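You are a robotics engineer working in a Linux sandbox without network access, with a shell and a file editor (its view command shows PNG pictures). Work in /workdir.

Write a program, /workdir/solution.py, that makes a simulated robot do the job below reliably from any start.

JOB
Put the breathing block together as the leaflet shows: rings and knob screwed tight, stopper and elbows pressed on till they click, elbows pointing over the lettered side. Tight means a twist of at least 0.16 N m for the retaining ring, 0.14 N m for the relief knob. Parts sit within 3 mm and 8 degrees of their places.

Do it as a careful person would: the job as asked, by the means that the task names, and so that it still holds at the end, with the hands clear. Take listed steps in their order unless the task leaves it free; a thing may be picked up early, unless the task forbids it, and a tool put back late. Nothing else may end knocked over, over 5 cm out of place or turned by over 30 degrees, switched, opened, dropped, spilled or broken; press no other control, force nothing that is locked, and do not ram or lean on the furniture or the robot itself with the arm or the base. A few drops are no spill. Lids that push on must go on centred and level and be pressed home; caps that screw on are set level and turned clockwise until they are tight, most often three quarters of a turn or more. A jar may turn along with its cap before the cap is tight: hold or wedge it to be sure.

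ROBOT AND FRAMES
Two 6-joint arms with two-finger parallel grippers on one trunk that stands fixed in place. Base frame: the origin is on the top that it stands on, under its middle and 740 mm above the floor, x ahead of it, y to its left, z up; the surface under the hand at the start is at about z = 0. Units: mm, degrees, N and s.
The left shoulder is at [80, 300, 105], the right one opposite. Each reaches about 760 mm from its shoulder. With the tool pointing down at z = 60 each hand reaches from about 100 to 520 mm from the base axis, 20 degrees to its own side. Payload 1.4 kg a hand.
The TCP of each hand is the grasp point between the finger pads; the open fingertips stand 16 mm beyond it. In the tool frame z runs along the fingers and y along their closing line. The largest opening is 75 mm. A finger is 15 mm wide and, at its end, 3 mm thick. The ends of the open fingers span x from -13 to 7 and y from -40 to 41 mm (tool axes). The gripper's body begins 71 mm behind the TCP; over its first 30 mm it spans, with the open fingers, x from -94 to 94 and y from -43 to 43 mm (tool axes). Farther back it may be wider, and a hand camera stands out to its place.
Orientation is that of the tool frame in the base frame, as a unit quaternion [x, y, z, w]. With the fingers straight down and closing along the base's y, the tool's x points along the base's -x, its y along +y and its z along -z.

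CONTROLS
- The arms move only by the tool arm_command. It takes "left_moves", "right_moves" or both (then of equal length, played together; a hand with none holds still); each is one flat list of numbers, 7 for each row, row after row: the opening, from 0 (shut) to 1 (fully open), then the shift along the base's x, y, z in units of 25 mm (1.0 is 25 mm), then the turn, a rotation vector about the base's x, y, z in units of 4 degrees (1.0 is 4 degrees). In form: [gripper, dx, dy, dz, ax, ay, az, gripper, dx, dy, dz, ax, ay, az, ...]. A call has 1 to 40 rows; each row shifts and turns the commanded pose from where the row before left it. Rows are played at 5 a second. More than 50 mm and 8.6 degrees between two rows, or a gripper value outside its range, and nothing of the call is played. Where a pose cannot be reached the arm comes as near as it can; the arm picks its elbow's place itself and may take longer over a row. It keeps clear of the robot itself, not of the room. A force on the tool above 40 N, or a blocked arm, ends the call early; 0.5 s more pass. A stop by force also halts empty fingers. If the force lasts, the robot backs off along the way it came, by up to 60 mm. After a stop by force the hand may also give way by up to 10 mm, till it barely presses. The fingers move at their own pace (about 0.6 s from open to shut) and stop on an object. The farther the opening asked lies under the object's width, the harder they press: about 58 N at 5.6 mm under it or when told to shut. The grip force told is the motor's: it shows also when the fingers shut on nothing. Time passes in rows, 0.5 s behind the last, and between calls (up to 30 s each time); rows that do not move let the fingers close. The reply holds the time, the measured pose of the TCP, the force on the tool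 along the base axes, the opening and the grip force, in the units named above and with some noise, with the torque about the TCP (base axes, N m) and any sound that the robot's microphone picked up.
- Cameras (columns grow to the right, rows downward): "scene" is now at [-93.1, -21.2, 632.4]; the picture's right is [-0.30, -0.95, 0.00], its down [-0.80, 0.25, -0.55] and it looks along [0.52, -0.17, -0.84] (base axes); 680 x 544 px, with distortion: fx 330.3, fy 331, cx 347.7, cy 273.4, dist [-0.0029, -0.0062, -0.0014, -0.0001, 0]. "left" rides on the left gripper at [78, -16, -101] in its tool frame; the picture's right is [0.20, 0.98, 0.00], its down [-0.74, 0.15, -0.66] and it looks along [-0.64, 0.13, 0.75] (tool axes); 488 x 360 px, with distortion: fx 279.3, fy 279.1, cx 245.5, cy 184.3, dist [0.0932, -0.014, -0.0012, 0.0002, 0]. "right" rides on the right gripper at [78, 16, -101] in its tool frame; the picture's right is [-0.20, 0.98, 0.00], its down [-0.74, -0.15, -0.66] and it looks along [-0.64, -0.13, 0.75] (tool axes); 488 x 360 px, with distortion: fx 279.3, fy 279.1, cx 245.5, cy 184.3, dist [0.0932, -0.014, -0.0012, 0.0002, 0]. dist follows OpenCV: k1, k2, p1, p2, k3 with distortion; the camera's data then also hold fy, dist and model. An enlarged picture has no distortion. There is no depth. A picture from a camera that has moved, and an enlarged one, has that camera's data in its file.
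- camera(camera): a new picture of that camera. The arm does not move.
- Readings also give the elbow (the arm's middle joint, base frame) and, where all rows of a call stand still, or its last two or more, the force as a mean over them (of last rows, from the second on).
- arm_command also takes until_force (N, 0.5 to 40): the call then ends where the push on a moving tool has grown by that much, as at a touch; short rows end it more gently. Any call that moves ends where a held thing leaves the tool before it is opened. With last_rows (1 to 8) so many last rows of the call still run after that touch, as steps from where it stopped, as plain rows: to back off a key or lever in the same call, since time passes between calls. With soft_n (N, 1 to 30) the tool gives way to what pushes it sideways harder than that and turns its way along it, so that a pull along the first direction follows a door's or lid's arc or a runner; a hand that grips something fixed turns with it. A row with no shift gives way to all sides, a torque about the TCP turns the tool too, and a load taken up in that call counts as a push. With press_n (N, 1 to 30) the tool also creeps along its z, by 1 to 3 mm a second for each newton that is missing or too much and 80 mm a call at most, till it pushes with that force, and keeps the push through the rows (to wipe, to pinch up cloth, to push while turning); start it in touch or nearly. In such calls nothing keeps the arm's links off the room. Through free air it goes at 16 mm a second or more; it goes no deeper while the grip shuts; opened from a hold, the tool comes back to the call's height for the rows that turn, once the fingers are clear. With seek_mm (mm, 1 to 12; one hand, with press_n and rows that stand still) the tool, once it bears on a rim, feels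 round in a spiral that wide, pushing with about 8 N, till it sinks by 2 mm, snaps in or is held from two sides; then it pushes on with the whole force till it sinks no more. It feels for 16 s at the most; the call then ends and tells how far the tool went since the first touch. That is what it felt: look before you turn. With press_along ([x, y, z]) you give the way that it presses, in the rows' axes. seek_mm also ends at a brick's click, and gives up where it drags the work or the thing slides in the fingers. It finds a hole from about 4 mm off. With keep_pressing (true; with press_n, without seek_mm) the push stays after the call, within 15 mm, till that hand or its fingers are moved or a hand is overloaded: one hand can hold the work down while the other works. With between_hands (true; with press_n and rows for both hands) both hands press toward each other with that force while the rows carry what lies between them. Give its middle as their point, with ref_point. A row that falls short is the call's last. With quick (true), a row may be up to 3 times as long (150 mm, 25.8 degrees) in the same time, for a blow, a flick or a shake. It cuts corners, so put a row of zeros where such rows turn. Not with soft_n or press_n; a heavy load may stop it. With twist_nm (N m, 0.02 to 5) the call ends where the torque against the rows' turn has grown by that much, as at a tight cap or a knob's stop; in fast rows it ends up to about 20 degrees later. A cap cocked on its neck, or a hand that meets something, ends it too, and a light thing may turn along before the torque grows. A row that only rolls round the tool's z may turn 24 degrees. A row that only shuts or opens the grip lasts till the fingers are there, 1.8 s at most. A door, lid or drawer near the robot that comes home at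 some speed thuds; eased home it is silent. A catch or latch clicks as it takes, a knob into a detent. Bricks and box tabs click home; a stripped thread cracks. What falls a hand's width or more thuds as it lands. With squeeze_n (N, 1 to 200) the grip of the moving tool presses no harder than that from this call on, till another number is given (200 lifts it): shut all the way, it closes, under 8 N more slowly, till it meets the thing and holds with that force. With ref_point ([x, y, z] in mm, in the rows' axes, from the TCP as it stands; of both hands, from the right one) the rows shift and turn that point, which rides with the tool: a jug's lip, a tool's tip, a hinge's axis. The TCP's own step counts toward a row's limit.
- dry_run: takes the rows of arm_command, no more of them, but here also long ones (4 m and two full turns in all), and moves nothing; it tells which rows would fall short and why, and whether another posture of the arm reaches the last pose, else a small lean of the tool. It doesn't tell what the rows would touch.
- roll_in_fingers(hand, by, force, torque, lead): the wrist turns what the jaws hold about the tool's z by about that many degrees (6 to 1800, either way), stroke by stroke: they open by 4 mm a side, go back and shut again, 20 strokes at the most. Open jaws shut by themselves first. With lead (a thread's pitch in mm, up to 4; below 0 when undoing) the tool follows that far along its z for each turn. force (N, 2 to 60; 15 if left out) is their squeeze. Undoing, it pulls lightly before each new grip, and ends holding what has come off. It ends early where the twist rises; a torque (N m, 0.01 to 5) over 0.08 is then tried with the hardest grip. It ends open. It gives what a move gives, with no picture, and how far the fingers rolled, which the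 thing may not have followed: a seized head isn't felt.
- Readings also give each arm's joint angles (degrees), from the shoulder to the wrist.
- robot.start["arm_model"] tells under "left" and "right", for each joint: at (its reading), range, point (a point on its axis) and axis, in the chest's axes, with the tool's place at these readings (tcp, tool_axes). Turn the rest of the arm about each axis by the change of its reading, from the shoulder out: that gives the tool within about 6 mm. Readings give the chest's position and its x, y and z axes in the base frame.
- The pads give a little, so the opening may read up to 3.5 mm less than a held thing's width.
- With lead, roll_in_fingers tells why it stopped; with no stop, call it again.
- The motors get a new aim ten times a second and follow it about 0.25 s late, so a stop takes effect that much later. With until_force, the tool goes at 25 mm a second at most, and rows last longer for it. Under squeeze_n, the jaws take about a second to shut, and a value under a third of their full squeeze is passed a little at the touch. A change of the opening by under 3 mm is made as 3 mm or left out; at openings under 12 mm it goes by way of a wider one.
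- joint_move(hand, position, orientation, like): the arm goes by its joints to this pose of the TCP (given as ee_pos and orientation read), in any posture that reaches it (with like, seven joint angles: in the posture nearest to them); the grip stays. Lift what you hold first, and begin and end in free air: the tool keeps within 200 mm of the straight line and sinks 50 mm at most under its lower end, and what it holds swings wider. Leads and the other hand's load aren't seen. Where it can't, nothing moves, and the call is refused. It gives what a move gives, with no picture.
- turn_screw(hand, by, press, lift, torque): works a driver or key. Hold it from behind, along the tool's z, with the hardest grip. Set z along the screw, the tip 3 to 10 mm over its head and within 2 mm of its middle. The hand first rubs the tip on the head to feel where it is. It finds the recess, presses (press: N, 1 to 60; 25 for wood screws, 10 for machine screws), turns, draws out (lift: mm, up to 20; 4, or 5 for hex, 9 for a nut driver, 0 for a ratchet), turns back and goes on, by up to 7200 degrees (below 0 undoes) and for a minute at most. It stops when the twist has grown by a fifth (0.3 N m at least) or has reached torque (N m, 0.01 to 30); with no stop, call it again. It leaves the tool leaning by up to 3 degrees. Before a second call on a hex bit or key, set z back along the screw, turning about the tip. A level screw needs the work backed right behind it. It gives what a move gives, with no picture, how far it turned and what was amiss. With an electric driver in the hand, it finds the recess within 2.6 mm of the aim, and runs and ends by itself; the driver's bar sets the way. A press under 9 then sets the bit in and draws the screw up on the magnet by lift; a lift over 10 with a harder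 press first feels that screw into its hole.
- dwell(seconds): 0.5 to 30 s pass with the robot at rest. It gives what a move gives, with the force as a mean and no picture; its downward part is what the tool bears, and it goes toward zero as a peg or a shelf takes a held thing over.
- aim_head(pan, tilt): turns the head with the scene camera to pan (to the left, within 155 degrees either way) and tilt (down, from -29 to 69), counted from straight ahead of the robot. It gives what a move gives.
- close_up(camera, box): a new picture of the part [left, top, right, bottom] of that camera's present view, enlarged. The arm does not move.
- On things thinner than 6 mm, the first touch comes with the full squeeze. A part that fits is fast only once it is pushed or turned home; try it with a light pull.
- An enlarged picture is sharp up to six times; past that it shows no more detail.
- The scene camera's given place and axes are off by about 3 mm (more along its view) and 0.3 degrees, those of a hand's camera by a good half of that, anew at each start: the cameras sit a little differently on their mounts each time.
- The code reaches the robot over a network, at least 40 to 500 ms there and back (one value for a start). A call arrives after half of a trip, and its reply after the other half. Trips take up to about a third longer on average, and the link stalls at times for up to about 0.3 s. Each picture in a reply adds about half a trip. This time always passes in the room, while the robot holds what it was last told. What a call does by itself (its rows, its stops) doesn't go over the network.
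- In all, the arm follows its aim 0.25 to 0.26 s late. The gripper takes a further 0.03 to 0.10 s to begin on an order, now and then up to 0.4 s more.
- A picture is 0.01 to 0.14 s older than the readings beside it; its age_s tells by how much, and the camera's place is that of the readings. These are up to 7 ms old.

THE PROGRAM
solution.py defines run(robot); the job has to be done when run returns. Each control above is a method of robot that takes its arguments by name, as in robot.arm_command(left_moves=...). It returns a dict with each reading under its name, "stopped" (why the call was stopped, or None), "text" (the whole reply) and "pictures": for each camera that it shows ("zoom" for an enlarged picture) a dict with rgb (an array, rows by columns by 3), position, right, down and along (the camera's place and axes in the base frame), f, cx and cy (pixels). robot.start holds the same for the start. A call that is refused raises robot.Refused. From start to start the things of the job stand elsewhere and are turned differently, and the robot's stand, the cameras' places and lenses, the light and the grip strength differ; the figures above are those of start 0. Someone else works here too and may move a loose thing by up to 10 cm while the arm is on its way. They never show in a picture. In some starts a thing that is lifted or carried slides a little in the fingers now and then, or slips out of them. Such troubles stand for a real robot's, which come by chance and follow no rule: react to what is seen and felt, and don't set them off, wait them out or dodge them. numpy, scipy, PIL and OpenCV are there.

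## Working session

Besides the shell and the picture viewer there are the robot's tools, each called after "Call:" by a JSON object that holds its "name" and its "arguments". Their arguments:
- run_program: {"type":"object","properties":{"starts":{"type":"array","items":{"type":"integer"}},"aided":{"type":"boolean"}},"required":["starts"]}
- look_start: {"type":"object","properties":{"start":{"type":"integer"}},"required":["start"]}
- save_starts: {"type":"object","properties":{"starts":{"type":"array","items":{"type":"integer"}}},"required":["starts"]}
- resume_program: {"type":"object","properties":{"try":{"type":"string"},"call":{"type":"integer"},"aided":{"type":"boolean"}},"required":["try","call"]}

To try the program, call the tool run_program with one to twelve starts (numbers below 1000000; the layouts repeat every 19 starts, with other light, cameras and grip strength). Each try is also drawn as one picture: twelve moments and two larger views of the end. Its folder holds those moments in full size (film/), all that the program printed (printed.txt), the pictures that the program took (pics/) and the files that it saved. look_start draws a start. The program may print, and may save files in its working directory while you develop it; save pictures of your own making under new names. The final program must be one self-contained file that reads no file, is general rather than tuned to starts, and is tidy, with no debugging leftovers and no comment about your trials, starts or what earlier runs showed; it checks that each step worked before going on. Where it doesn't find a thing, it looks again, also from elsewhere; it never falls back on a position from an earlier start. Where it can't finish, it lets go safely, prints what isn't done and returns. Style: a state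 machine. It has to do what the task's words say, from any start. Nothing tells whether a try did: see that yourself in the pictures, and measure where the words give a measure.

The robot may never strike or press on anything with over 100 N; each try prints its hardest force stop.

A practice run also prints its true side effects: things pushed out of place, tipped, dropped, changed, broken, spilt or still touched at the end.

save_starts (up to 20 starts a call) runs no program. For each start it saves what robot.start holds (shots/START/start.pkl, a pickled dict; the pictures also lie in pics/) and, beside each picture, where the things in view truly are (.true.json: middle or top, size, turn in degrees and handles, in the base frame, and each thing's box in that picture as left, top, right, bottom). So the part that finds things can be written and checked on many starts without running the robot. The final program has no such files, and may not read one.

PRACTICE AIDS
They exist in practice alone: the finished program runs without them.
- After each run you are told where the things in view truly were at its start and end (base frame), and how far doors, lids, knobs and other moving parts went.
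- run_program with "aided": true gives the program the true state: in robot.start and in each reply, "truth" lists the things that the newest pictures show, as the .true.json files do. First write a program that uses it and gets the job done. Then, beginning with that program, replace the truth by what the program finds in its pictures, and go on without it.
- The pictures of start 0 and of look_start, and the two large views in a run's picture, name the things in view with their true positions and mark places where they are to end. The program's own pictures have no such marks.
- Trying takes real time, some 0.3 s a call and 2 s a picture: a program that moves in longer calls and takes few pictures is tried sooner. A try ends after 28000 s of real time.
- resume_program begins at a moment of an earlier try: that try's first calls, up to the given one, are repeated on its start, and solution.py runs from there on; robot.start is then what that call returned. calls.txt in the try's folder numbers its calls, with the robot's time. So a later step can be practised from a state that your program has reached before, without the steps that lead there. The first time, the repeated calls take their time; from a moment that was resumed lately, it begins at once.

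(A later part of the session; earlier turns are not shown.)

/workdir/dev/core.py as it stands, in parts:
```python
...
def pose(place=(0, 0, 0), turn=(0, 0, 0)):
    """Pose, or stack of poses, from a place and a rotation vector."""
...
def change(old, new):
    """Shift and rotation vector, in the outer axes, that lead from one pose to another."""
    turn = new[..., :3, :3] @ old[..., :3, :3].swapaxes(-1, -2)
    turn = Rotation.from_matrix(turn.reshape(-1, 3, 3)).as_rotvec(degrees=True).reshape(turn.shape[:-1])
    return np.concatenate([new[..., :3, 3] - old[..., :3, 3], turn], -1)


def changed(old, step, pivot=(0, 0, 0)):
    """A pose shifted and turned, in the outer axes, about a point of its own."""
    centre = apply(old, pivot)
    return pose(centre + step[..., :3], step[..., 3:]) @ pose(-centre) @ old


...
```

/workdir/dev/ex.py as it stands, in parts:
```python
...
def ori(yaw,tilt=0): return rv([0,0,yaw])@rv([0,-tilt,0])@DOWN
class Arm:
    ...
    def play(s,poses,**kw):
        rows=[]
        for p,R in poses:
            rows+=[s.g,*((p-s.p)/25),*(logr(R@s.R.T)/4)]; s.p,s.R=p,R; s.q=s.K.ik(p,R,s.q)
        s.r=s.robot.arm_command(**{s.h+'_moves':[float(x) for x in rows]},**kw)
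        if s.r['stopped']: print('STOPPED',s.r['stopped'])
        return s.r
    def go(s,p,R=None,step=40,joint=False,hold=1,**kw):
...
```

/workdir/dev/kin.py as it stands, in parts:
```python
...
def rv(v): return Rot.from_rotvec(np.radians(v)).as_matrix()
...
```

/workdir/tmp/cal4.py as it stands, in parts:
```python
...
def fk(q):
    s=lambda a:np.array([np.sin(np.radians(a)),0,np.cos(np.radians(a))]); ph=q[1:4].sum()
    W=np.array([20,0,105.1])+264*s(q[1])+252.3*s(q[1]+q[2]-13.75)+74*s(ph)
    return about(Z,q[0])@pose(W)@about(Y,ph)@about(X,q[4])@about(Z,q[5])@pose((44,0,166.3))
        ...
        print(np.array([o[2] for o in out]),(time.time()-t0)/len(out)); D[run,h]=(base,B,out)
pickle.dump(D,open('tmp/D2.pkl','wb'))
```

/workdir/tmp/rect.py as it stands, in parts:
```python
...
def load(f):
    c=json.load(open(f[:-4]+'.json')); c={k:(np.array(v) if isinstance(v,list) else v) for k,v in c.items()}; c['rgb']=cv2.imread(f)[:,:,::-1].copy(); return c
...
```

```bash
cd /workdir; cat > tmp/cal5.py <<'EOF'
exec(open('tmp/cal4.py').read().split("BLOCK=")[0])
D=pickle.load(open('tmp/D2.pkl','rb'))
def lever(q):
    s=lambda a:np.sin(np.radians(a)); ph=q[1:4].sum()
    h=s(ph)*np.cos(np.radians(q[4])); f=s(q[1]+q[2]-13.75)
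    return np.array([0,1.4*s(q[1])+f+.3*h,f+.3*h,h,s(q[4])*np.cos(np.radians(ph)),0])
for key,(base,B,out) in D.items():
  out=[o for o in out if o[2]>.45]; print(key,len(out))
  qm=np.mean([o[0] for o in out],0)
  for use in ('','g','t','l','m','b','gb','tb','lb','mb','gtb','gtbm','gtblm'):
    def res(x,full=False):
        Bm=changed(B,np.r_[x[12:14],0,0,0,x[14]]); e=[]
        bs=base@pose(x[29:32],[x[27],x[28],0]) if 't' in use else base
        for q,E,s,qc in out:
            qq=q+x[:6]+('l' in use)*x[15:21]*(q-qm)/57.3+('b' in use)*x[21:27]*np.tanh((qc-q)/np.array([.1,.2,.2,.3,.3,.3]))+('g' in use)*x[32:38]*lever(q)
            e.append(change(bs@fk(qq)@pose(x[6:9],x[9:12]),Bm@E))
        e=np.array(e)
        if full: return e
        m=10 if 'm' in use else 1
        return np.r_[(e/[.2,.2,.2,.1,.1,.1]).ravel(),x[:6]/2,x[6:9]/.3/m,x[9:12]/.2/m,x[12:14]/.3,x[14]/.3,x[15:21]/2,x[21:27]/.5,x[27:29]/1,x[29:32]/3,x[32:38]/1]
    x=least_squares(res,np.zeros(38)).x; e=res(x,True)
    print(' %5s'%use,'rms %.2f %.2f'%(np.sqrt((e[:,:3]**2).mean()),np.sqrt((e[:,3:]**2).mean())),'off',x[:6].round(1),*[f'{k} {v.round(1 if k!="b" else 2)}' for k,v in (('m',x[6:12]),('l',x[15:21]),('b',x[21:27]),('t',x[27:32]),('g',x[33:37])) if k in use])
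EOF
python3 tmp/cal5.py
```

```text
('005_start4', 'left') 8
       rms 0.50 0.08 off [ 0.6  0.2  0.3  1.  -0.3 -1.8]
     g rms 0.47 0.09 off [ 0.6  0.2 -0.7  1.  -0.3 -1.9] g [ 0.1  0.9  1.1 -0. ]
     t rms 0.42 0.08 off [ 0.4 -0.2  1.4  0.2  0.1 -1.8] t [ 0.4 -0.2  3.8  1.   3.5]
     l rms 0.43 0.07 off [ 0.5  0.6 -0.2  1.2 -0.4 -1.7] l [-1.2 -0.   0.2 -0.4 -1.  -0.1]
     m rms 0.48 0.08 off [ 0.6  0.2  1.   0.4 -0.3 -1. ] m [-1.3 -0.6 -3.  -0.1  0.2 -0.8]
     b rms 0.47 0.08 off [ 0.6  0.4  0.2  1.1 -0.3 -1.9] b [ 0.02 -0.05 -0.04 -0.09  0.07  0.06]
    gb rms 0.45 0.08 off [ 0.6  0.3 -0.7  1.  -0.3 -1.9] b [ 0.02 -0.01  0.04 -0.02  0.08  0.07] g [0.  0.8 1.1 0.3]
    tb rms 0.40 0.07 off [ 0.3 -0.3  0.5  0.9  0.1 -1.9] b [ 0.02 -0.06 -0.05 -0.07  0.05  0.06] t [0.7 0.  3.7 2.1 0.7]
    lb rms 0.41 0.07 off [ 0.5  0.6 -0.2  1.2 -0.4 -1.6] l [-1.3 -0.2  0.2 -0.7 -0.9 -0.1] b [ 0.01  0.02  0.08  0.02 -0.03  0.  ]
    mb rms 0.46 0.08 off [ 0.6  0.3  0.8  0.5 -0.3 -1. ] m [-1.2 -0.6 -2.5 -0.1  0.2 -0.8] b [ 0.01 -0.04 -0.02 -0.05  0.08  0.07]
   gtb rms 0.35 0.07 off [ 0.3 -1.   0.8  1.3  0.1 -2. ] b [ 0.02 -0.05 -0.02 -0.05  0.03  0.06] t [ 0.2 -0.4  6.2 -0.4 -2. ] g [ 0.5 -0.1  0.8  0.7]
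  gtbm rms 0.35 0.07 off [ 0.3 -0.7  0.8  1.1  0.2 -1.1] m [-1.  -1.  -0.6 -0.1  0.1 -0.8] b [ 0.02 -0.06 -0.03 -0.04  0.03  0.07] t [ 0.1 -0.5  6.2  0.1 -1.7] g [ 0.4 -0.   0.8  0.7]
 gtblm rms 0.33 0.05 off [ 0.4  0.2  0.8  0.6  0.1 -1. ] m [-0.6 -0.7 -2.3 -0.   0.1 -0.8] l [-0.7 -0.1 -0.6 -0.6 -0.4 -0. ] b [ 0.01 -0.05  0.   -0.03 -0.03  0.02] t [-0.  -0.6  5.4 -0.6 -1.1] g [-0.   0.5  0.8  0.2]
('005_start4', 'right') 13
       rms 0.80 0.16 off [-2.5  0.8 -0.2  3.7  0.2  2.6]
     g rms 0.64 0.18 off [-2.4  2.6 -5.3  4.   0.2  2.5] g [-0.8  4.2  0.2 -1.9]
     t rms 0.56 0.14 off [-1.1 -0.1  1.5  3.6 -0.1  2.5] t [ 0.1 -0.6 16.5  2.1 -1.4]
     l rms 0.61 0.18 off [-2.4  1.9 -1.5  4.1  0.2  2.3] l [-1.7 -1.   0.8  0.2  0.1 -0.1]
     m rms 0.80 0.16 off [-2.4  0.8  0.1  3.5  0.2  1.5] m [-1.6  1.2 -1.5  0.4 -0.   1.1]
     b rms 0.64 0.16 off [-2.3  1.  -0.4  3.8  0.2  2.8] b [-0.11 -0.11  0.06 -0.14  0.11  0.02]
    gb rms 0.52 0.17 off [-2.3  2.6 -5.1  4.1  0.2  2.7] b [-0.13 -0.1  -0.   -0.13  0.06  0.  ] g [-0.8  3.9 -0.5 -1.4]
    tb rms 0.40 0.13 off [-0.6 -0.3  0.9  4.   0.3  2.9] b [-0.15 -0.14 -0.05 -0.15  0.02 -0.01] t [ 0.2 -0.  15.6  1.  -2.4]
    lb rms 0.45 0.17 off [-2.3  1.9 -1.6  4.2  0.2  2.5] l [-1.6 -0.2  1.6  2.  -0.2 -0.1] b [-0.11 -0.11 -0.05 -0.22  0.06 -0.02]
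    mb rms 0.64 0.16 off [-2.3  1.  -0.2  3.7  0.2  1.6] m [-1.5  1.1 -0.8  0.4 -0.   1.2] b [-0.1  -0.11  0.06 -0.14  0.11  0.02]
   gtb rms 0.37 0.14 off [-0.6 -0.6 -0.2  4.2  0.3  2.8] b [-0.14 -0.13 -0.04 -0.13  0.03 -0.01] t [ 0.4 -0.3 16.9  2.4 -3.8] g [0.4 1.  0.2 0.6]
  gtbm rms 0.36 0.13 off [-0.6 -1.   0.1  4.2  0.3  1.6] m [-0.8  1.  -3.4  0.3 -0.1  1.3] b [-0.14 -0.13 -0.03 -0.13  0.03 -0.  ] t [-0.   0.1 15.9  1.2 -6.4] g [ 0.3  0.7 -0.4 -0.3]
 gtblm rms 0.36 0.13 off [-0.7 -1.   0.3  3.5  0.4  1.6] m [-0.7  1.  -5.1  0.3 -0.1  1.2] l [-0.6 -0.6 -0.1  0.7  0.3 -0. ] b [-0.13 -0.13 -0.04 -0.13  0.03 -0.02] t [ 0.   0.1 14.8  0.4 -4.7] g [0.5 1.  0.1 0. ]
('005_start5', 'left') 8
       rms 0.41 0.11 off [-0.6 -0.5  0.9 -1.4 -0.5 -2.5]
     g rms 0.32 0.10 off [-0.6 -1.6  1.6 -1.4 -0.5 -2.5] g [ 0.6 -0.4  0.2  0.9]
     t rms 0.34 0.08 off [-0.3 -0.6  0.7 -1.7 -0.3 -2.3] t [ 0.6  0.2 -4.1  2.7  1.9]
     l rms 0.32 0.09 off [-0.7 -0.8  1.2 -1.4 -0.6 -2.4] l [-0.1  0.3 -0.6 -1.1 -1.1  0. ]
     m rms 0.40 0.11 off [-0.6 -0.6  1.3 -1.7 -0.5 -1.4] m [-0.1 -1.2 -1.9 -0.1 -0.  -1. ]
     b rms 0.32 0.08 off [-0.7 -0.5  0.9 -1.3 -0.6 -2.3] b [-0.17  0.   -0.08 -0.05 -0.15 -0.04]
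    gb rms 0.24 0.08 off [-0.7 -1.4  1.5 -1.4 -0.5 -2.3] b [-0.14 -0.04 -0.07 -0.05 -0.1  -0.02] g [ 0.5 -0.4  0.3  0.8]
    tb rms 0.20 0.07 off [-0.3  0.3  0.1 -1.3 -0.3 -2.2] b [-0.19 -0.05 -0.   -0.06 -0.11 -0.05] t [ 0.1 -0.3 -4.   2.1  0.1]
    lb rms 0.21 0.07 off [-0.7 -0.9  1.3 -1.4 -0.6 -2.4] l [ 0.7  0.3 -0.5 -1.1 -0.4  0.1] b [-0.19 -0.03 -0.05 -0.03 -0.09 -0.03]
    mb rms 0.31 0.08 off [-0.7 -0.5  1.3 -1.7 -0.6 -1.3] m [ 0.1 -1.  -1.8 -0.1 -0.1 -1. ] b [-0.16 -0.01 -0.1  -0.02 -0.13 -0.03]
   gtb rms 0.18 0.06 off [-0.2 -0.1  0.3 -1.2 -0.2 -2.2] b [-0.17 -0.08 -0.03 -0.06 -0.09 -0.04] t [-0.1 -0.5 -2.6  0.7 -0.7] g [0.3 0.1 0.3 0.6]
  gtbm rms 0.17 0.06 off [-0.2 -0.2  0.4 -1.4 -0.2 -1.3] m [-0.3 -0.9 -1.5 -0.1  0.  -0.9] b [-0.17 -0.09 -0.04 -0.05 -0.08 -0.03] t [ 0.  -0.4 -2.9  1.3 -1.3] g [0.2 0.1 0.2 0.4]
 gtblm rms 0.16 0.07 off [-0.3 -0.3  0.5 -1.2 -0.2 -1.3] m [-0.5 -1.  -0.8 -0.1 -0.  -1. ] l [ 0.5  0.6 -0.1 -0.3 -0.3  0.1] b [-0.18 -0.09 -0.04 -0.05 -0.07 -0.04] t [ 0.2 -0.3 -1.9  0.9 -1.5] g [-0.1  0.1  0.3  0.1]
('005_start5', 'right') 16
       rms 0.55 0.16 off [ 0.8 -0.2  1.1 -2.   0.9  2.1]
     g rms 0.54 0.16 off [ 0.8 -0.8  2.4 -2.   0.9  2.1] g [ 0.2 -1.1  0.6  0.6]
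     t rms 0.41 0.13 off [ 0.1  0.8  1.7 -2.8  0.   1.9] t [ 0.3 -1.3 -0.9  0.5  3.2]
     l rms 0.53 0.15 off [ 0.8 -0.6  1.4 -2.   0.9  2.1] l [ 0.4 -0.  -0.6 -0.9 -0.2  0.1]
     m rms 0.54 0.16 off [ 0.8 -0.2  1.5 -2.4  0.9  1.2] m [-0.5  0.9 -3.   0.1 -0.4  0.9]
     b rms 0.53 0.16 off [ 0.8 -0.2  1.  -2.   0.9  2.1] b [-0.05 -0.01  0.   -0.01  0.02  0.05]
    gb rms 0.49 0.17 off [ 0.8 -0.9  2.7 -2.   0.9  2.1] b [-0.04 -0.05 -0.01 -0.02  0.06  0.05] g [ 0.4 -1.5  0.6  1. ]
    tb rms 0.32 0.13 off [ 0.   1.1  1.1 -2.6 -0.1  1.9] b [-0.08 -0.08 -0.02 -0.03  0.    0.03] t [ 0.1 -1.3 -1.8 -0.8  2.9]
    lb rms 0.48 0.16 off [ 0.8 -0.6  1.4 -2.   0.9  2.1] l [ 0.6  0.1 -0.7 -0.9 -0.3  0.1] b [-0.06 -0.05 -0.01 -0.    0.06  0.02]
    mb rms 0.51 0.16 off [ 0.8 -0.2  1.5 -2.5  0.9  1.2] m [-0.4  0.9 -3.4  0.1 -0.4  0.9] b [-0.05 -0.01  0.02  0.02  0.04  0.05]
   gtb rms 0.29 0.12 off [ 0.   1.   0.9 -2.3 -0.1  1.8] b [-0.07 -0.08 -0.02 -0.02  0.02  0.03] t [ 0.9 -1.9  0.6  2.1  1.3] g [0.3 0.5 0.2 1.4]
  gtbm rms 0.29 0.12 off [ 0.   0.7  1.1 -2.3 -0.1  1. ] m [-0.5  0.9 -2.   0.1 -0.3  0.7] b [-0.07 -0.08 -0.02 -0.02  0.02  0.03] t [ 0.5 -1.7  0.2  1.4 -0.3] g [ 0.3  0.3 -0.1  0.9]
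 gtblm rms 0.29 0.12 off [ 0.   0.4  1.5 -2.8 -0.1  1. ] m [-0.5  0.9 -2.2  0.1 -0.3  0.7] l [ 0.2 -0.1 -0.5 -0.1 -0.7  0.1] b [-0.07 -0.09 -0.02 -0.01  0.03  0.01] t [ 0.5 -1.7  1.1  2.8  1.2] g [0.2 0.7 0.3 0.3]
```

```bash
cd /workdir; cat > solution.py <<'EOF'
import sys; sys.path.insert(0,'/workdir/dev')
from ex import *
import time
def run(robot):
    t0=time.time()
    T=robot.start['truth']; B=np.array(T[0]['centre'],float)
    log={'start':robot.start,'steps':[],'tiles':[]}
    arms={h:Arm(robot,h) for h in ('left','right')}
    for h,A in arms.items():
        s=1 if h=='left' else -1; base=A.K.P[0]*[1,1,0]
        az=np.degrees(np.arctan2(*(A.p-base)[1::-1]))
        A.go(base+rv([0,0,az])@[220,0,150],ori(az,10),joint=True,hold=0)
        A.go(base+rv([0,0,s*115])@[220,0,150],ori(s*115,10),joint=True,hold=0)
    pan=float(np.degrees(np.arctan2(B[1]+21,B[0]+93)))
    r=robot.aim_head(pan=pan,tilt=54); log['head']=r
    r=robot.camera(camera='scene'); sc=r['pictures']['scene']; log['scene']=r
    for v in (200,330):
        for u in (115,265,415,565):
            log['tiles'].append(robot.close_up(camera='scene',box=[u-100,v-80,u+100,v+80]))
    h='left' if B[1]>-50 else 'right'; A=arms[h]; base=A.K.P[0]*[1,1,0]
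    az=np.degrees(np.arctan2(*(B-base)[1::-1]))
    A.go(base+rv([0,0,az])@[220,0,150],ori(az,10),joint=True,hold=0)
    A.go([B[0],B[1],115]-rv([0,0,az])@[25,0,0],ori(az,12),joint=True,hold=2)
    q0=A.q.copy(); unit=np.array([.1,.1,.1,.25,.25,.25])
    for k in list(range(1,8))+list(range(6,-8,-1))+list(range(-6,5))+[-8,8,0,-16,16]:
        r=A.play([A.K.fk(q0+unit*k)]); c=robot.camera(camera=h)['pictures'][h]
        log['steps'].append((h,k,q0+unit*k,r,c))
    print('real',time.time()-t0,'sim',r['t'],time.strftime('%X'))
    pickle.dump(log,open('log.pkl','wb'))
EOF
```

```text
(no output)
```

Call:
{"name": "run_program", "arguments": {"starts": [0,1,3,4,7,9,10,13,15,16], "aided": true}}

```text
start 0: the program crashed; ended at 86 s after 89 calls; force stops 0; side effects: none; picture: runs/008_start0/film.png
truly, at the start (base frame, mm): breathing block middle [303.0, -230.0, 31.0], turned -180.0 degrees; valve seat middle [411.0, -41.0, 29.0], turned -40.0 degrees; valve disc middle [357.0, 151.0, 14.0], turned 49.0 degrees; valve dome middle [337.0, -43.0, 27.0], turned -77.0 degrees; flow sensor middle [364.0, 98.0, 22.0], turned -33.0 degrees; valve seat middle [360.0, -423.0, 29.0], turned -172.0 degrees; valve disc middle [498.0, -481.0, 14.0], turned -149.0 degrees; valve dome middle [424.0, -426.0, 27.0], turned -89.0 degrees; flow sensor middle [371.0, -599.0, 22.0], turned 115.0 degrees; relief poppet middle [451.0, 105.0, 16.0], turned 177.0 degrees; relief spring middle [247.0, 112.0, 23.0], turned -146.0 degrees; retaining ring middle [319.0, 40.0, 16.0], turned -77.0 degrees; hose elbow middle [302.0, 115.0, 27.0], turned -77.0 degrees; retaining ring middle [375.0, -506.0, 16.0], turned -2.0 degrees; hose elbow middle [429.0,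 -580.0, 27.0], turned 121.0 degrees; relief knob middle [513.0, -418.0, 24.0], turned -24.0 degrees
truly, at the end (base frame, mm): breathing block middle [303.0, -230.0, 31.0], turned -180.0 degrees; valve seat middle [411.0, -41.0, 29.0], turned -40.0 degrees; valve disc middle [357.0, 151.0, 14.0], turned 49.0 degrees; valve dome middle [337.0, -43.0, 27.0], turned -77.0 degrees; flow sensor middle [364.0, 98.0, 22.0], turned -33.0 degrees; valve seat middle [360.0, -423.0, 29.0], turned -172.0 degrees; valve disc middle [498.0, -481.0, 14.0], turned -149.0 degrees; valve dome middle [424.0, -426.0, 27.0], turned -89.0 degrees; flow sensor middle [371.0, -599.0, 22.0], turned 115.0 degrees; relief poppet middle [451.0, 105.0, 16.0], turned 177.0 degrees; relief spring middle [247.0, 112.0, 23.0], turned -146.0 degrees; retaining ring middle [319.0, 40.0, 16.0], turned -77.0 degrees; hose elbow middle [302.0, 115.0, 27.0], turned -77.0 degrees; retaining ring middle [375.0, -506.0, 16.0], turned -2.0 degrees; hose elbow middle [429.0, -580.0, 27.0], turned 121.0 degrees; relief knob middle [513.0, -418.0, 24.0], turned -24.0 degrees
Traceback (most recent call last):
  File "solution.py", line 26, in run
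    r=A.play([A.K.fk(q0+unit*k)]); c=robot.camera(camera=h)['pictures'][h]
  File "/workdir/dev/ex.py", line 17, in play
    s.r=s.robot.arm_command(**{s.h+'_moves':[float(x) for x in rows]},**kw)
        ~~~~~~~~~~~~~~~~~~~^^^^^^^^^^^^^^^^^^^^^^^^^^^^^^^^^^^^^^^^^^^^^^^^
Refused: row 1 steps farther than a row can; nothing moved

start 1: the program crashed; ended at 64 s after 89 calls; force stops 0; side effects: none; picture: runs/008_start1/film.png
truly, at the start (base frame, mm): breathing block middle [294.0, -121.0, 31.0], turned 6.0 degrees; valve seat middle [228.0, 61.0, 29.0], turned -74.0 degrees; valve disc middle [287.0, 76.0, 14.0], turned 30.0 degrees; valve dome middle [328.0, 281.0, 27.0], turned 67.0 degrees; flow sensor middle [173.0, 243.0, 22.0], turned -39.0 degrees; valve seat middle [300.0, -343.0, 29.0], turned -90.0 degrees; valve disc middle [323.0, -452.0, 14.0], turned -169.0 degrees; valve dome middle [376.0, -343.0, 27.0], turned -90.0 degrees; flow sensor middle [441.0, -513.0, 22.0], turned 175.0 degrees; relief poppet middle [350.0, 59.0, 24.0], turned -85.0 degrees; relief spring middle [350.0, 101.0, 23.0], turned -75.0 degrees; retaining ring middle [312.0, 149.0, 16.0], turned -156.0 degrees; hose elbow middle [263.0, 226.0, 27.0], turned -70.0 degrees; retaining ring middle [378.0, -428.0, 16.0], turned -90.0 degrees; hose elbow middle [380.0, -505.0, 27.0], turned -90.0 degrees; relief knob middle [454.0, -350.0, 24.0], turned -90.0 degrees
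truly, at the end (base frame, mm): breathing block middle [294.0, -121.0, 31.0], turned 6.0 degrees; valve seat middle [228.0, 61.0, 29.0], turned -74.0 degrees; valve disc middle [287.0, 76.0, 14.0], turned 30.0 degrees; valve dome middle [328.0, 281.0, 27.0], turned 67.0 degrees; flow sensor middle [173.0, 243.0, 22.0], turned -39.0 degrees; valve seat middle [300.0, -343.0, 29.0], turned -90.0 degrees; valve disc middle [323.0, -452.0, 14.0], turned -169.0 degrees; valve dome middle [376.0, -343.0, 27.0], turned -90.0 degrees; flow sensor middle [441.0, -513.0, 22.0], turned 175.0 degrees; relief poppet middle [350.0, 59.0, 24.0], turned -85.0 degrees; relief spring middle [350.0, 101.0, 23.0], turned -75.0 degrees; retaining ring middle [312.0, 149.0, 16.0], turned -156.0 degrees; hose elbow middle [263.0, 226.0, 27.0], turned -70.0 degrees; retaining ring middle [378.0, -428.0, 16.0], turned -90.0 degrees; hose elbow middle [380.0, -505.0, 27.0], turned -90.0 degrees; relief knob middle [454.0, -350.0, 24.0], turned -90.0 degrees
Traceback (most recent call last):
  File "solution.py", line 26, in run
    r=A.play([A.K.fk(q0+unit*k)]); c=robot.camera(camera=h)['pictures'][h]
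  File "/workdir/dev/ex.py", line 17, in play
    s.r=s.robot.arm_command(**{s.h+'_moves':[float(x) for x in rows]},**kw)
        ~~~~~~~~~~~~~~~~~~~^^^^^^^^^^^^^^^^^^^^^^^^^^^^^^^^^^^^^^^^^^^^^^^^
Refused: row 1 steps farther than a row can; nothing moved

start 3: the program crashed; ended at 59 s after 89 calls; force stops 0; side effects: none; picture: runs/008_start3/film.png
truly, at the start (base frame, mm): breathing block middle [404.0, -125.0, 31.0], turned -153.0 degrees; valve seat middle [191.0, 2.0, 29.0], turned -57.0 degrees; valve disc middle [295.0, 167.0, 14.0], turned 68.0 degrees; valve dome middle [281.0, 28.0, 27.0], turned -38.0 degrees; flow sensor middle [212.0, 231.0, 22.0], turned 118.0 degrees; valve seat middle [488.0, -360.0, 29.0], turned -56.0 degrees; valve disc middle [683.0, -332.0, 14.0], turned -3.0 degrees; valve dome middle [551.0, -317.0, 27.0], turned -56.0 degrees; flow sensor middle [553.0, -437.0, 22.0], turned 116.0 degrees; relief poppet middle [233.0, 189.0, 24.0], turned 67.0 degrees; relief spring middle [266.0, 127.0, 23.0], turned 84.0 degrees; retaining ring middle [195.0, 102.0, 16.0], turned -142.0 degrees; hose elbow middle [146.0, 190.0, 27.0], turned -143.0 degrees; retaining ring middle [615.0, -377.0, 16.0], turned -135.0 degrees; hose elbow middle [634.0, -481.0, 27.0], turned 65.0 degrees; relief knob middle [609.0, -285.0, 24.0], turned 8.0 degrees
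truly, at the end (base frame, mm): breathing block middle [404.0, -125.0, 31.0], turned -153.0 degrees; valve seat middle [191.0, 2.0, 29.0], turned -57.0 degrees; valve disc middle [295.0, 167.0, 14.0], turned 68.0 degrees; valve dome middle [281.0, 28.0, 27.0], turned -38.0 degrees; flow sensor middle [212.0, 231.0, 22.0], turned 118.0 degrees; valve seat middle [488.0, -360.0, 29.0], turned -56.0 degrees; valve disc middle [683.0, -332.0, 14.0], turned -3.0 degrees; valve dome middle [551.0, -317.0, 27.0], turned -56.0 degrees; flow sensor middle [553.0, -437.0, 22.0], turned 116.0 degrees; relief poppet middle [233.0, 189.0, 24.0], turned 67.0 degrees; relief spring middle [266.0, 127.0, 23.0], turned 84.0 degrees; retaining ring middle [195.0, 102.0, 16.0], turned -142.0 degrees; hose elbow middle [146.0, 190.0, 27.0], turned -143.0 degrees; retaining ring middle [615.0, -377.0, 16.0], turned -135.0 degrees; hose elbow middle [634.0, -481.0, 27.0], turned 65.0 degrees; relief knob middle [609.0, -285.0, 24.0], turned 8.0 degrees
Traceback (most recent call last):
  File "solution.py", line 26, in run
    r=A.play([A.K.fk(q0+unit*k)]); c=robot.camera(camera=h)['pictures'][h]
  File "/workdir/dev/ex.py", line 17, in play
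    s.r=s.robot.arm_command(**{s.h+'_moves':[float(x) for x in rows]},**kw)
        ~~~~~~~~~~~~~~~~~~~^^^^^^^^^^^^^^^^^^^^^^^^^^^^^^^^^^^^^^^^^^^^^^^^
Refused: row 1 steps farther than a row can; nothing moved

start 4: the program crashed; ended at 58 s after 89 calls; force stops 0; side effects: none; picture: runs/008_start4/film.png
truly, at the start (base frame, mm): breathing block middle [314.0, -6.0, 31.0], turned -6.0 degrees; valve seat middle [279.0, 212.0, 29.0], turned -92.0 degrees; valve disc middle [453.0, 282.0, 14.0], turned 74.0 degrees; valve dome middle [295.0, 398.0, 27.0], turned 120.0 degrees; flow sensor middle [330.0, 123.0, 8.0], turned -12.0 degrees; valve seat middle [269.0, -248.0, 29.0], turned -91.0 degrees; valve disc middle [286.0, -340.0, 14.0], turned -68.0 degrees; valve dome middle [350.0, -222.0, 27.0], turned -113.0 degrees; flow sensor middle [287.0, -385.0, 22.0], turned -92.0 degrees; relief poppet middle [406.0, 200.0, 24.0], turned -91.0 degrees; relief spring middle [443.0, 326.0, 23.0], turned -29.0 degrees; retaining ring middle [360.0, 271.0, 16.0], turned 103.0 degrees; hose elbow middle [435.0, 388.0, 27.0], turned 113.0 degrees; retaining ring middle [345.0, -335.0, 16.0], turned -91.0 degrees; hose elbow middle [332.0, -442.0, 27.0], turned -38.0 degrees; relief knob middle [436.0, -250.0, 24.0], turned -128.0 degrees
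truly, at the end (base frame, mm): breathing block middle [314.0, -6.0, 31.0], turned -6.0 degrees; valve seat middle [279.0, 212.0, 29.0], turned -92.0 degrees; valve disc middle [453.0, 282.0, 14.0], turned 74.0 degrees; flow sensor middle [330.0, 123.0, 8.0], turned -12.0 degrees; valve seat middle [269.0, -248.0, 29.0], turned -91.0 degrees; valve disc middle [286.0, -340.0, 14.0], turned -68.0 degrees; valve dome middle [350.0, -222.0, 27.0], turned -113.0 degrees; flow sensor middle [287.0, -385.0, 22.0], turned -92.0 degrees; relief poppet middle [406.0, 200.0, 24.0], turned -91.0 degrees; relief spring middle [443.0, 326.0, 23.0], turned -29.0 degrees; retaining ring middle [360.0, 271.0, 16.0], turned 103.0 degrees; hose elbow middle [435.0, 388.0, 27.0], turned 113.0 degrees; retaining ring middle [345.0, -335.0, 16.0], turned -91.0 degrees; hose elbow middle [332.0, -442.0, 27.0], turned -38.0 degrees; relief knob middle [436.0, -250.0, 24.0], turned -128.0 degrees; port stopper middle [452.0, -293.0, 19.0], turned -109.0 degrees
Traceback (most recent call last):
  File "solution.py", line 26, in run
    r=A.play([A.K.fk(q0+unit*k)]); c=robot.camera(camera=h)['pictures'][h]
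  File "/workdir/dev/ex.py", line 17, in play
    s.r=s.robot.arm_command(**{s.h+'_moves':[float(x) for x in rows]},**kw)
        ~~~~~~~~~~~~~~~~~~~^^^^^^^^^^^^^^^^^^^^^^^^^^^^^^^^^^^^^^^^^^^^^^^^
Refused: row 1 steps farther than a row can; nothing moved

start 7: the program crashed; ended at 52 s after 89 calls; force stops 0; side effects: none; picture: runs/008_start7/film.png
truly, at the start (base frame, mm): breathing block middle [320.0, -245.0, 31.0], turned 173.0 degrees; valve seat middle [256.0, 0.0, 29.0], turned 59.0 degrees; valve disc middle [430.0, 91.0, 14.0], turned -11.0 degrees; valve dome middle [404.0, -68.0, 27.0], turned 161.0 degrees; flow sensor middle [278.0, 134.0, 22.0], turned -98.0 degrees; valve seat middle [254.0, -452.0, 29.0], turned -57.0 degrees; valve disc middle [251.0, -534.0, 14.0], turned 113.0 degrees; valve dome middle [316.0, -483.0, 27.0], turned -176.0 degrees; flow sensor middle [370.0, -576.0, 22.0], turned 127.0 degrees; relief poppet middle [414.0, -8.0, 24.0], turned 173.0 degrees; relief spring middle [353.0, -59.0, 23.0], turned 138.0 degrees; retaining ring middle [344.0, 47.0, 16.0], turned -98.0 degrees; hose elbow middle [356.0, 124.0, 27.0], turned -98.0 degrees; retaining ring middle [308.0, -558.0, 16.0], turned -95.0 degrees; hose elbow middle [322.0, -663.0, 27.0], turned 74.0 degrees; relief knob middle [396.0, -501.0, 24.0], turned -6.0 degrees
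truly, at the end (base frame, mm): breathing block middle [320.0, -245.0, 31.0], turned 173.0 degrees; valve seat middle [256.0, 0.0, 29.0], turned 59.0 degrees; valve disc middle [430.0, 91.0, 14.0], turned -11.0 degrees; valve dome middle [404.0, -68.0, 27.0], turned 161.0 degrees; flow sensor middle [278.0, 134.0, 22.0], turned -98.0 degrees; valve seat middle [254.0, -452.0, 29.0], turned -57.0 degrees; valve disc middle [251.0, -534.0, 14.0], turned 113.0 degrees; valve dome middle [316.0, -483.0, 27.0], turned -176.0 degrees; flow sensor middle [370.0, -576.0, 22.0], turned 127.0 degrees; relief poppet middle [414.0, -8.0, 24.0], turned 173.0 degrees; relief spring middle [353.0, -59.0, 23.0], turned 138.0 degrees; retaining ring middle [344.0, 47.0, 16.0], turned -98.0 degrees; hose elbow middle [356.0, 124.0, 27.0], turned -98.0 degrees; retaining ring middle [308.0, -558.0, 16.0], turned -95.0 degrees; relief knob middle [396.0, -501.0, 24.0], turned -6.0 degrees; port stopper middle [406.0, -603.0, 19.0], turned 176.0 degrees
Traceback (most recent call last):
  File "solution.py", line 26, in run
    r=A.play([A.K.fk(q0+unit*k)]); c=robot.camera(camera=h)['pictures'][h]
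  File "/workdir/dev/ex.py", line 17, in play
    s.r=s.robot.arm_command(**{s.h+'_moves':[float(x) for x in rows]},**kw)
        ~~~~~~~~~~~~~~~~~~~^^^^^^^^^^^^^^^^^^^^^^^^^^^^^^^^^^^^^^^^^^^^^^^^
Refused: row 1 steps farther than a row can; nothing moved

start 9: the program crashed; ended at 97 s after 89 calls; force stops 0; side effects: none; picture: runs/008_start9/film.png
truly, at the start (base frame, mm): breathing block middle [306.0, -48.0, 31.0], turned -168.0 degrees; valve seat middle [234.0, 135.0, 29.0], turned -88.0 degrees; valve disc middle [231.0, 215.0, 14.0], turned -88.0 degrees; valve dome middle [310.0, 137.0, 27.0], turned -88.0 degrees; flow sensor middle [228.0, 297.0, 22.0], turned -88.0 degrees; valve seat middle [248.0, -261.0, 29.0], turned -86.0 degrees; valve disc middle [270.0, -365.0, 14.0], turned 164.0 degrees; flow sensor middle [430.0, -400.0, 22.0], turned 42.0 degrees; relief poppet middle [413.0, 178.0, 24.0], turned 108.0 degrees; relief spring middle [402.0, 235.0, 23.0], turned -99.0 degrees; retaining ring middle [309.0, 222.0, 16.0], turned -88.0 degrees; hose elbow middle [386.0, 300.0, 27.0], turned -35.0 degrees; retaining ring middle [332.0, -340.0, 16.0], turned -86.0 degrees; hose elbow middle [370.0, -439.0, 27.0], turned -29.0 degrees; relief knob middle [402.0, -258.0, 24.0], turned -86.0 degrees; port stopper middle [242.0, -183.0, 11.0], turned 74.0 degrees
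truly, at the end (base frame, mm): breathing block middle [306.0, -48.0, 31.0], turned -168.0 degrees; valve seat middle [234.0, 135.0, 29.0], turned -88.0 degrees; valve disc middle [231.0, 215.0, 14.0], turned -88.0 degrees; valve dome middle [310.0, 137.0, 27.0], turned -88.0 degrees; flow sensor middle [228.0, 297.0, 22.0], turned -88.0 degrees; valve seat middle [248.0, -261.0, 29.0], turned -86.0 degrees; valve disc middle [270.0, -365.0, 14.0], turned 164.0 degrees; valve dome middle [266.0, -426.0, 27.0], turned 136.0 degrees; flow sensor middle [430.0, -400.0, 22.0], turned 42.0 degrees; relief poppet middle [413.0, 178.0, 24.0], turned 108.0 degrees; relief spring middle [402.0, 235.0, 23.0], turned -99.0 degrees; retaining ring middle [309.0, 222.0, 16.0], turned -88.0 degrees; hose elbow middle [386.0, 300.0, 27.0], turned -35.0 degrees; retaining ring middle [332.0, -340.0, 16.0], turned -86.0 degrees; hose elbow middle [370.0, -439.0, 27.0], turned -29.0 degrees; relief knob middle [402.0, -258.0, 24.0], turned -86.0 degrees
Traceback (most recent call last):
  File "solution.py", line 26, in run
    r=A.play([A.K.fk(q0+unit*k)]); c=robot.camera(camera=h)['pictures'][h]
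  File "/workdir/dev/ex.py", line 17, in play
    s.r=s.robot.arm_command(**{s.h+'_moves':[float(x) for x in rows]},**kw)
        ~~~~~~~~~~~~~~~~~~~^^^^^^^^^^^^^^^^^^^^^^^^^^^^^^^^^^^^^^^^^^^^^^^^
Refused: row 1 steps farther than a row can; nothing moved

start 10: the program crashed; ended at 72 s after 89 calls; force stops 0; side effects: none; picture: runs/008_start10/film.png
truly, at the start (base frame, mm): breathing block middle [316.0, -133.0, 31.0], turned -91.0 degrees; valve seat middle [451.0, 177.0, 29.0], turned -64.0 degrees; valve disc middle [302.0, 203.0, 14.0], turned -112.0 degrees; valve dome middle [332.0, 77.0, 27.0], turned -31.0 degrees; flow sensor middle [322.0, 255.0, 22.0], turned -22.0 degrees; valve seat middle [377.0, -461.0, 29.0], turned 109.0 degrees; valve disc middle [222.0, -448.0, 14.0], turned 59.0 degrees; valve dome middle [379.0, -536.0, 27.0], turned 156.0 degrees; flow sensor middle [427.0, -456.0, 14.0], turned 86.0 degrees; relief poppet middle [414.0, 107.0, 24.0], turned 82.0 degrees; relief spring middle [404.0, 263.0, 23.0], turned -88.0 degrees; retaining ring middle [377.0, 179.0, 16.0], turned -112.0 degrees; hose elbow middle [483.0, 258.0, 27.0], turned 145.0 degrees; retaining ring middle [299.0, -445.0, 16.0], turned -97.0 degrees; hose elbow middle [275.0, -534.0, 27.0], turned 56.0 degrees; relief knob middle [384.0, -377.0, 24.0], turned -97.0 degrees
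truly, at the end (base frame, mm): breathing block middle [316.0, -133.0, 31.0], turned -91.0 degrees; valve seat middle [451.0, 177.0, 29.0], turned -64.0 degrees; valve disc middle [302.0, 203.0, 14.0], turned -112.0 degrees; valve dome middle [332.0, 77.0, 27.0], turned -31.0 degrees; flow sensor middle [322.0, 255.0, 22.0], turned -22.0 degrees; valve seat middle [377.0, -461.0, 29.0], turned 109.0 degrees; valve disc middle [222.0, -448.0, 14.0], turned 59.0 degrees; valve dome middle [379.0, -536.0, 27.0], turned 156.0 degrees; flow sensor middle [427.0, -456.0, 14.0], turned 86.0 degrees; relief poppet middle [414.0, 107.0, 24.0], turned 82.0 degrees; relief spring middle [404.0, 263.0, 23.0], turned -88.0 degrees; retaining ring middle [377.0, 179.0, 16.0], turned -112.0 degrees; hose elbow middle [483.0, 258.0, 27.0], turned 145.0 degrees; retaining ring middle [299.0, -445.0, 16.0], turned -97.0 degrees; relief knob middle [384.0, -377.0, 24.0], turned -97.0 degrees; port stopper middle [353.0, -289.0, 13.0], turned 173.0 degrees
Traceback (most recent call last):
  File "solution.py", line 26, in run
    r=A.play([A.K.fk(q0+unit*k)]); c=robot.camera(camera=h)['pictures'][h]
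  File "/workdir/dev/ex.py", line 17, in play
    s.r=s.robot.arm_command(**{s.h+'_moves':[float(x) for x in rows]},**kw)
        ~~~~~~~~~~~~~~~~~~~^^^^^^^^^^^^^^^^^^^^^^^^^^^^^^^^^^^^^^^^^^^^^^^^
Refused: row 1 steps farther than a row can; nothing moved

start 13: the program crashed; ended at 82 s after 89 calls; force stops 0; side effects: none; picture: runs/008_start13/film.png
truly, at the start (base frame, mm): breathing block middle [302.0, 4.0, 31.0], turned 132.0 degrees; valve seat middle [325.0, 194.0, 29.0], turned -71.0 degrees; valve disc middle [524.0, 344.0, 14.0], turned -141.0 degrees; valve dome middle [406.0, 165.0, 27.0], turned -85.0 degrees; flow sensor middle [368.0, 373.0, 22.0], turned -108.0 degrees; valve seat middle [212.0, -314.0, 29.0], turned 172.0 degrees; valve disc middle [251.0, -200.0, 14.0], turned -169.0 degrees; valve dome middle [308.0, -206.0, 27.0], turned -103.0 degrees; flow sensor middle [433.0, -325.0, 8.0], turned -102.0 degrees; relief poppet middle [579.0, 250.0, 8.0], turned -118.0 degrees; relief spring middle [474.0, 288.0, 23.0], turned -77.0 degrees; retaining ring middle [430.0, 355.0, 16.0], turned 78.0 degrees; hose elbow middle [346.0, 284.0, 27.0], turned 57.0 degrees; retaining ring middle [291.0, -300.0, 16.0], turned -16.0 degrees; hose elbow middle [319.0, -389.0, 27.0], turned -94.0 degrees; relief knob middle [395.0, -217.0, 24.0], turned -143.0 degrees
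truly, at the end (base frame, mm): breathing block middle [302.0, 4.0, 31.0], turned 132.0 degrees; valve seat middle [325.0, 194.0, 29.0], turned -71.0 degrees; valve disc middle [524.0, 344.0, 14.0], turned -141.0 degrees; valve dome middle [406.0, 165.0, 27.0], turned -85.0 degrees; flow sensor middle [368.0, 373.0, 22.0], turned -108.0 degrees; valve seat middle [212.0, -314.0, 29.0], turned 172.0 degrees; valve disc middle [251.0, -200.0, 14.0], turned -169.0 degrees; valve dome middle [308.0, -206.0, 27.0], turned -103.0 degrees; flow sensor middle [433.0, -325.0, 8.0], turned -102.0 degrees; relief poppet middle [579.0, 250.0, 8.0], turned -118.0 degrees; relief spring middle [474.0, 288.0, 23.0], turned -77.0 degrees; retaining ring middle [430.0, 355.0, 16.0], turned 78.0 degrees; hose elbow middle [346.0, 284.0, 27.0], turned 57.0 degrees; retaining ring middle [291.0, -300.0, 16.0], turned -16.0 degrees; hose elbow middle [319.0, -389.0, 27.0], turned -94.0 degrees; relief knob middle [395.0, -217.0, 24.0], turned -143.0 degrees
Traceback (most recent call last):
  File "solution.py", line 26, in run
    r=A.play([A.K.fk(q0+unit*k)]); c=robot.camera(camera=h)['pictures'][h]
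  File "/workdir/dev/ex.py", line 17, in play
    s.r=s.robot.arm_command(**{s.h+'_moves':[float(x) for x in rows]},**kw)
        ~~~~~~~~~~~~~~~~~~~^^^^^^^^^^^^^^^^^^^^^^^^^^^^^^^^^^^^^^^^^^^^^^^^
Refused: row 1 steps farther than a row can; nothing moved

start 15: the program crashed; ended at 80 s after 89 calls; force stops 0; side effects: none; picture: runs/008_start15/film.png
truly, at the start (base frame, mm): breathing block middle [287.0, -311.0, 31.0], turned 163.0 degrees; valve seat middle [236.0, -102.0, 29.0], turned -106.0 degrees; valve disc middle [321.0, -136.0, 14.0], turned -8.0 degrees; valve dome middle [407.0, -102.0, 27.0], turned -122.0 degrees; flow sensor middle [280.0, 20.0, 22.0], turned 44.0 degrees; valve seat middle [137.0, -515.0, 29.0], turned -109.0 degrees; valve disc middle [148.0, -672.0, 14.0], turned -34.0 degrees; valve dome middle [209.0, -540.0, 27.0], turned -109.0 degrees; flow sensor middle [282.0, -606.0, 22.0], turned 32.0 degrees; relief poppet middle [434.0, -1.0, 24.0], turned -118.0 degrees; relief spring middle [441.0, 43.0, 23.0], turned -162.0 degrees; retaining ring middle [334.0, -41.0, 16.0], turned -106.0 degrees; hose elbow middle [360.0, 51.0, 27.0], turned -78.0 degrees; retaining ring middle [138.0, -600.0, 16.0], turned 155.0 degrees; hose elbow middle [237.0, -711.0, 27.0], turned -51.0 degrees; relief knob middle [270.0, -548.0, 24.0], turned 172.0 degrees
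truly, at the end (base frame, mm): breathing block middle [287.0, -311.0, 31.0], turned 163.0 degrees; valve seat middle [236.0, -102.0, 29.0], turned -106.0 degrees; valve disc middle [321.0, -136.0, 14.0], turned -8.0 degrees; valve dome middle [407.0, -102.0, 27.0], turned -122.0 degrees; flow sensor middle [280.0, 20.0, 22.0], turned 44.0 degrees; relief poppet middle [434.0, -1.0, 24.0], turned -118.0 degrees; relief spring middle [441.0, 43.0, 23.0], turned -162.0 degrees; retaining ring middle [334.0, -41.0, 16.0], turned -106.0 degrees; hose elbow middle [360.0, 51.0, 27.0], turned -78.0 degrees; relief knob middle [270.0, -548.0, 24.0], turned 172.0 degrees; breathing block leaflet middle [509.0, -434.0, 133.0], turned -104.0 degrees; block valve tray middle [331.0, -45.0, 7.0], turned -106.0 degrees; block fittings tray middle [183.0, -615.0, 7.0], turned -109.0 degrees
Traceback (most recent call last):
  File "solution.py", line 26, in run
    r=A.play([A.K.fk(q0+unit*k)]); c=robot.camera(camera=h)['pictures'][h]
  File "/workdir/dev/ex.py", line 17, in play
    s.r=s.robot.arm_command(**{s.h+'_moves':[float(x) for x in rows]},**kw)
        ~~~~~~~~~~~~~~~~~~~^^^^^^^^^^^^^^^^^^^^^^^^^^^^^^^^^^^^^^^^^^^^^^^^
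Refused: row 1 steps farther than a row can; nothing moved

start 16: the program crashed; ended at 73 s after 89 calls; force stops 0; side effects: none; picture: runs/008_start16/film.png
truly, at the start (base frame, mm): breathing block middle [247.0, -217.0, 31.0], turned -92.0 degrees; valve seat middle [310.0, 189.0, 29.0], turned -32.0 degrees; valve disc middle [269.0, 21.0, 14.0], turned 23.0 degrees; valve dome middle [339.0, 3.0, 27.0], turned 34.0 degrees; flow sensor middle [433.0, 149.0, 22.0], turned -61.0 degrees; valve seat middle [146.0, -417.0, 29.0], turned -102.0 degrees; valve disc middle [129.0, -495.0, 14.0], turned -102.0 degrees; flow sensor middle [134.0, -587.0, 22.0], turned 110.0 degrees; relief poppet middle [400.0, -47.0, 24.0], turned -12.0 degrees; relief spring middle [394.0, 81.0, 23.0], turned -13.0 degrees; retaining ring middle [324.0, 90.0, 16.0], turned 62.0 degrees; hose elbow middle [384.0, 173.0, 27.0], turned -45.0 degrees; retaining ring middle [204.0, -516.0, 16.0], turned -102.0 degrees; hose elbow middle [232.0, -586.0, 27.0], turned 72.0 degrees; breathing block leaflet middle [529.0, -255.0, 133.0], turned -102.0 degrees; block valve tray middle [338.0, 87.0, 7.0], turned -109.0 degrees
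truly, at the end (base frame, mm): breathing block middle [247.0, -217.0, 31.0], turned -92.0 degrees; valve seat middle [310.0, 189.0, 29.0], turned -32.0 degrees; valve disc middle [269.0, 21.0, 14.0], turned 23.0 degrees; valve dome middle [339.0, 3.0, 27.0], turned 34.0 degrees; flow sensor middle [433.0, 149.0, 22.0], turned -61.0 degrees; valve seat middle [146.0, -417.0, 29.0], turned -102.0 degrees; valve dome middle [220.0, -433.0, 27.0], turned -102.0 degrees; flow sensor middle [134.0, -587.0, 22.0], turned 110.0 degrees; relief poppet middle [400.0, -47.0, 24.0], turned -12.0 degrees; relief spring middle [394.0, 81.0, 23.0], turned -13.0 degrees; retaining ring middle [324.0, 90.0, 16.0], turned 62.0 degrees; hose elbow middle [384.0, 173.0, 27.0], turned -45.0 degrees; retaining ring middle [204.0, -516.0, 16.0], turned -102.0 degrees; hose elbow middle [232.0, -586.0, 27.0], turned 72.0 degrees; relief knob middle [306.0, -472.0, 24.0], turned 73.0 degrees; port stopper middle [342.0, -537.0, 12.0], turned -33.0 degrees
Traceback (most recent call last):
  File "solution.py", line 26, in run
    r=A.play([A.K.fk(q0+unit*k)]); c=robot.camera(camera=h)['pictures'][h]
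  File "/workdir/dev/ex.py", line 17, in play
    s.r=s.robot.arm_command(**{s.h+'_moves':[float(x) for x in rows]},**kw)
        ~~~~~~~~~~~~~~~~~~~^^^^^^^^^^^^^^^^^^^^^^^^^^^^^^^^^^^^^^^^^^^^^^^^
Refused: row 1 steps farther than a row can; nothing moved
```

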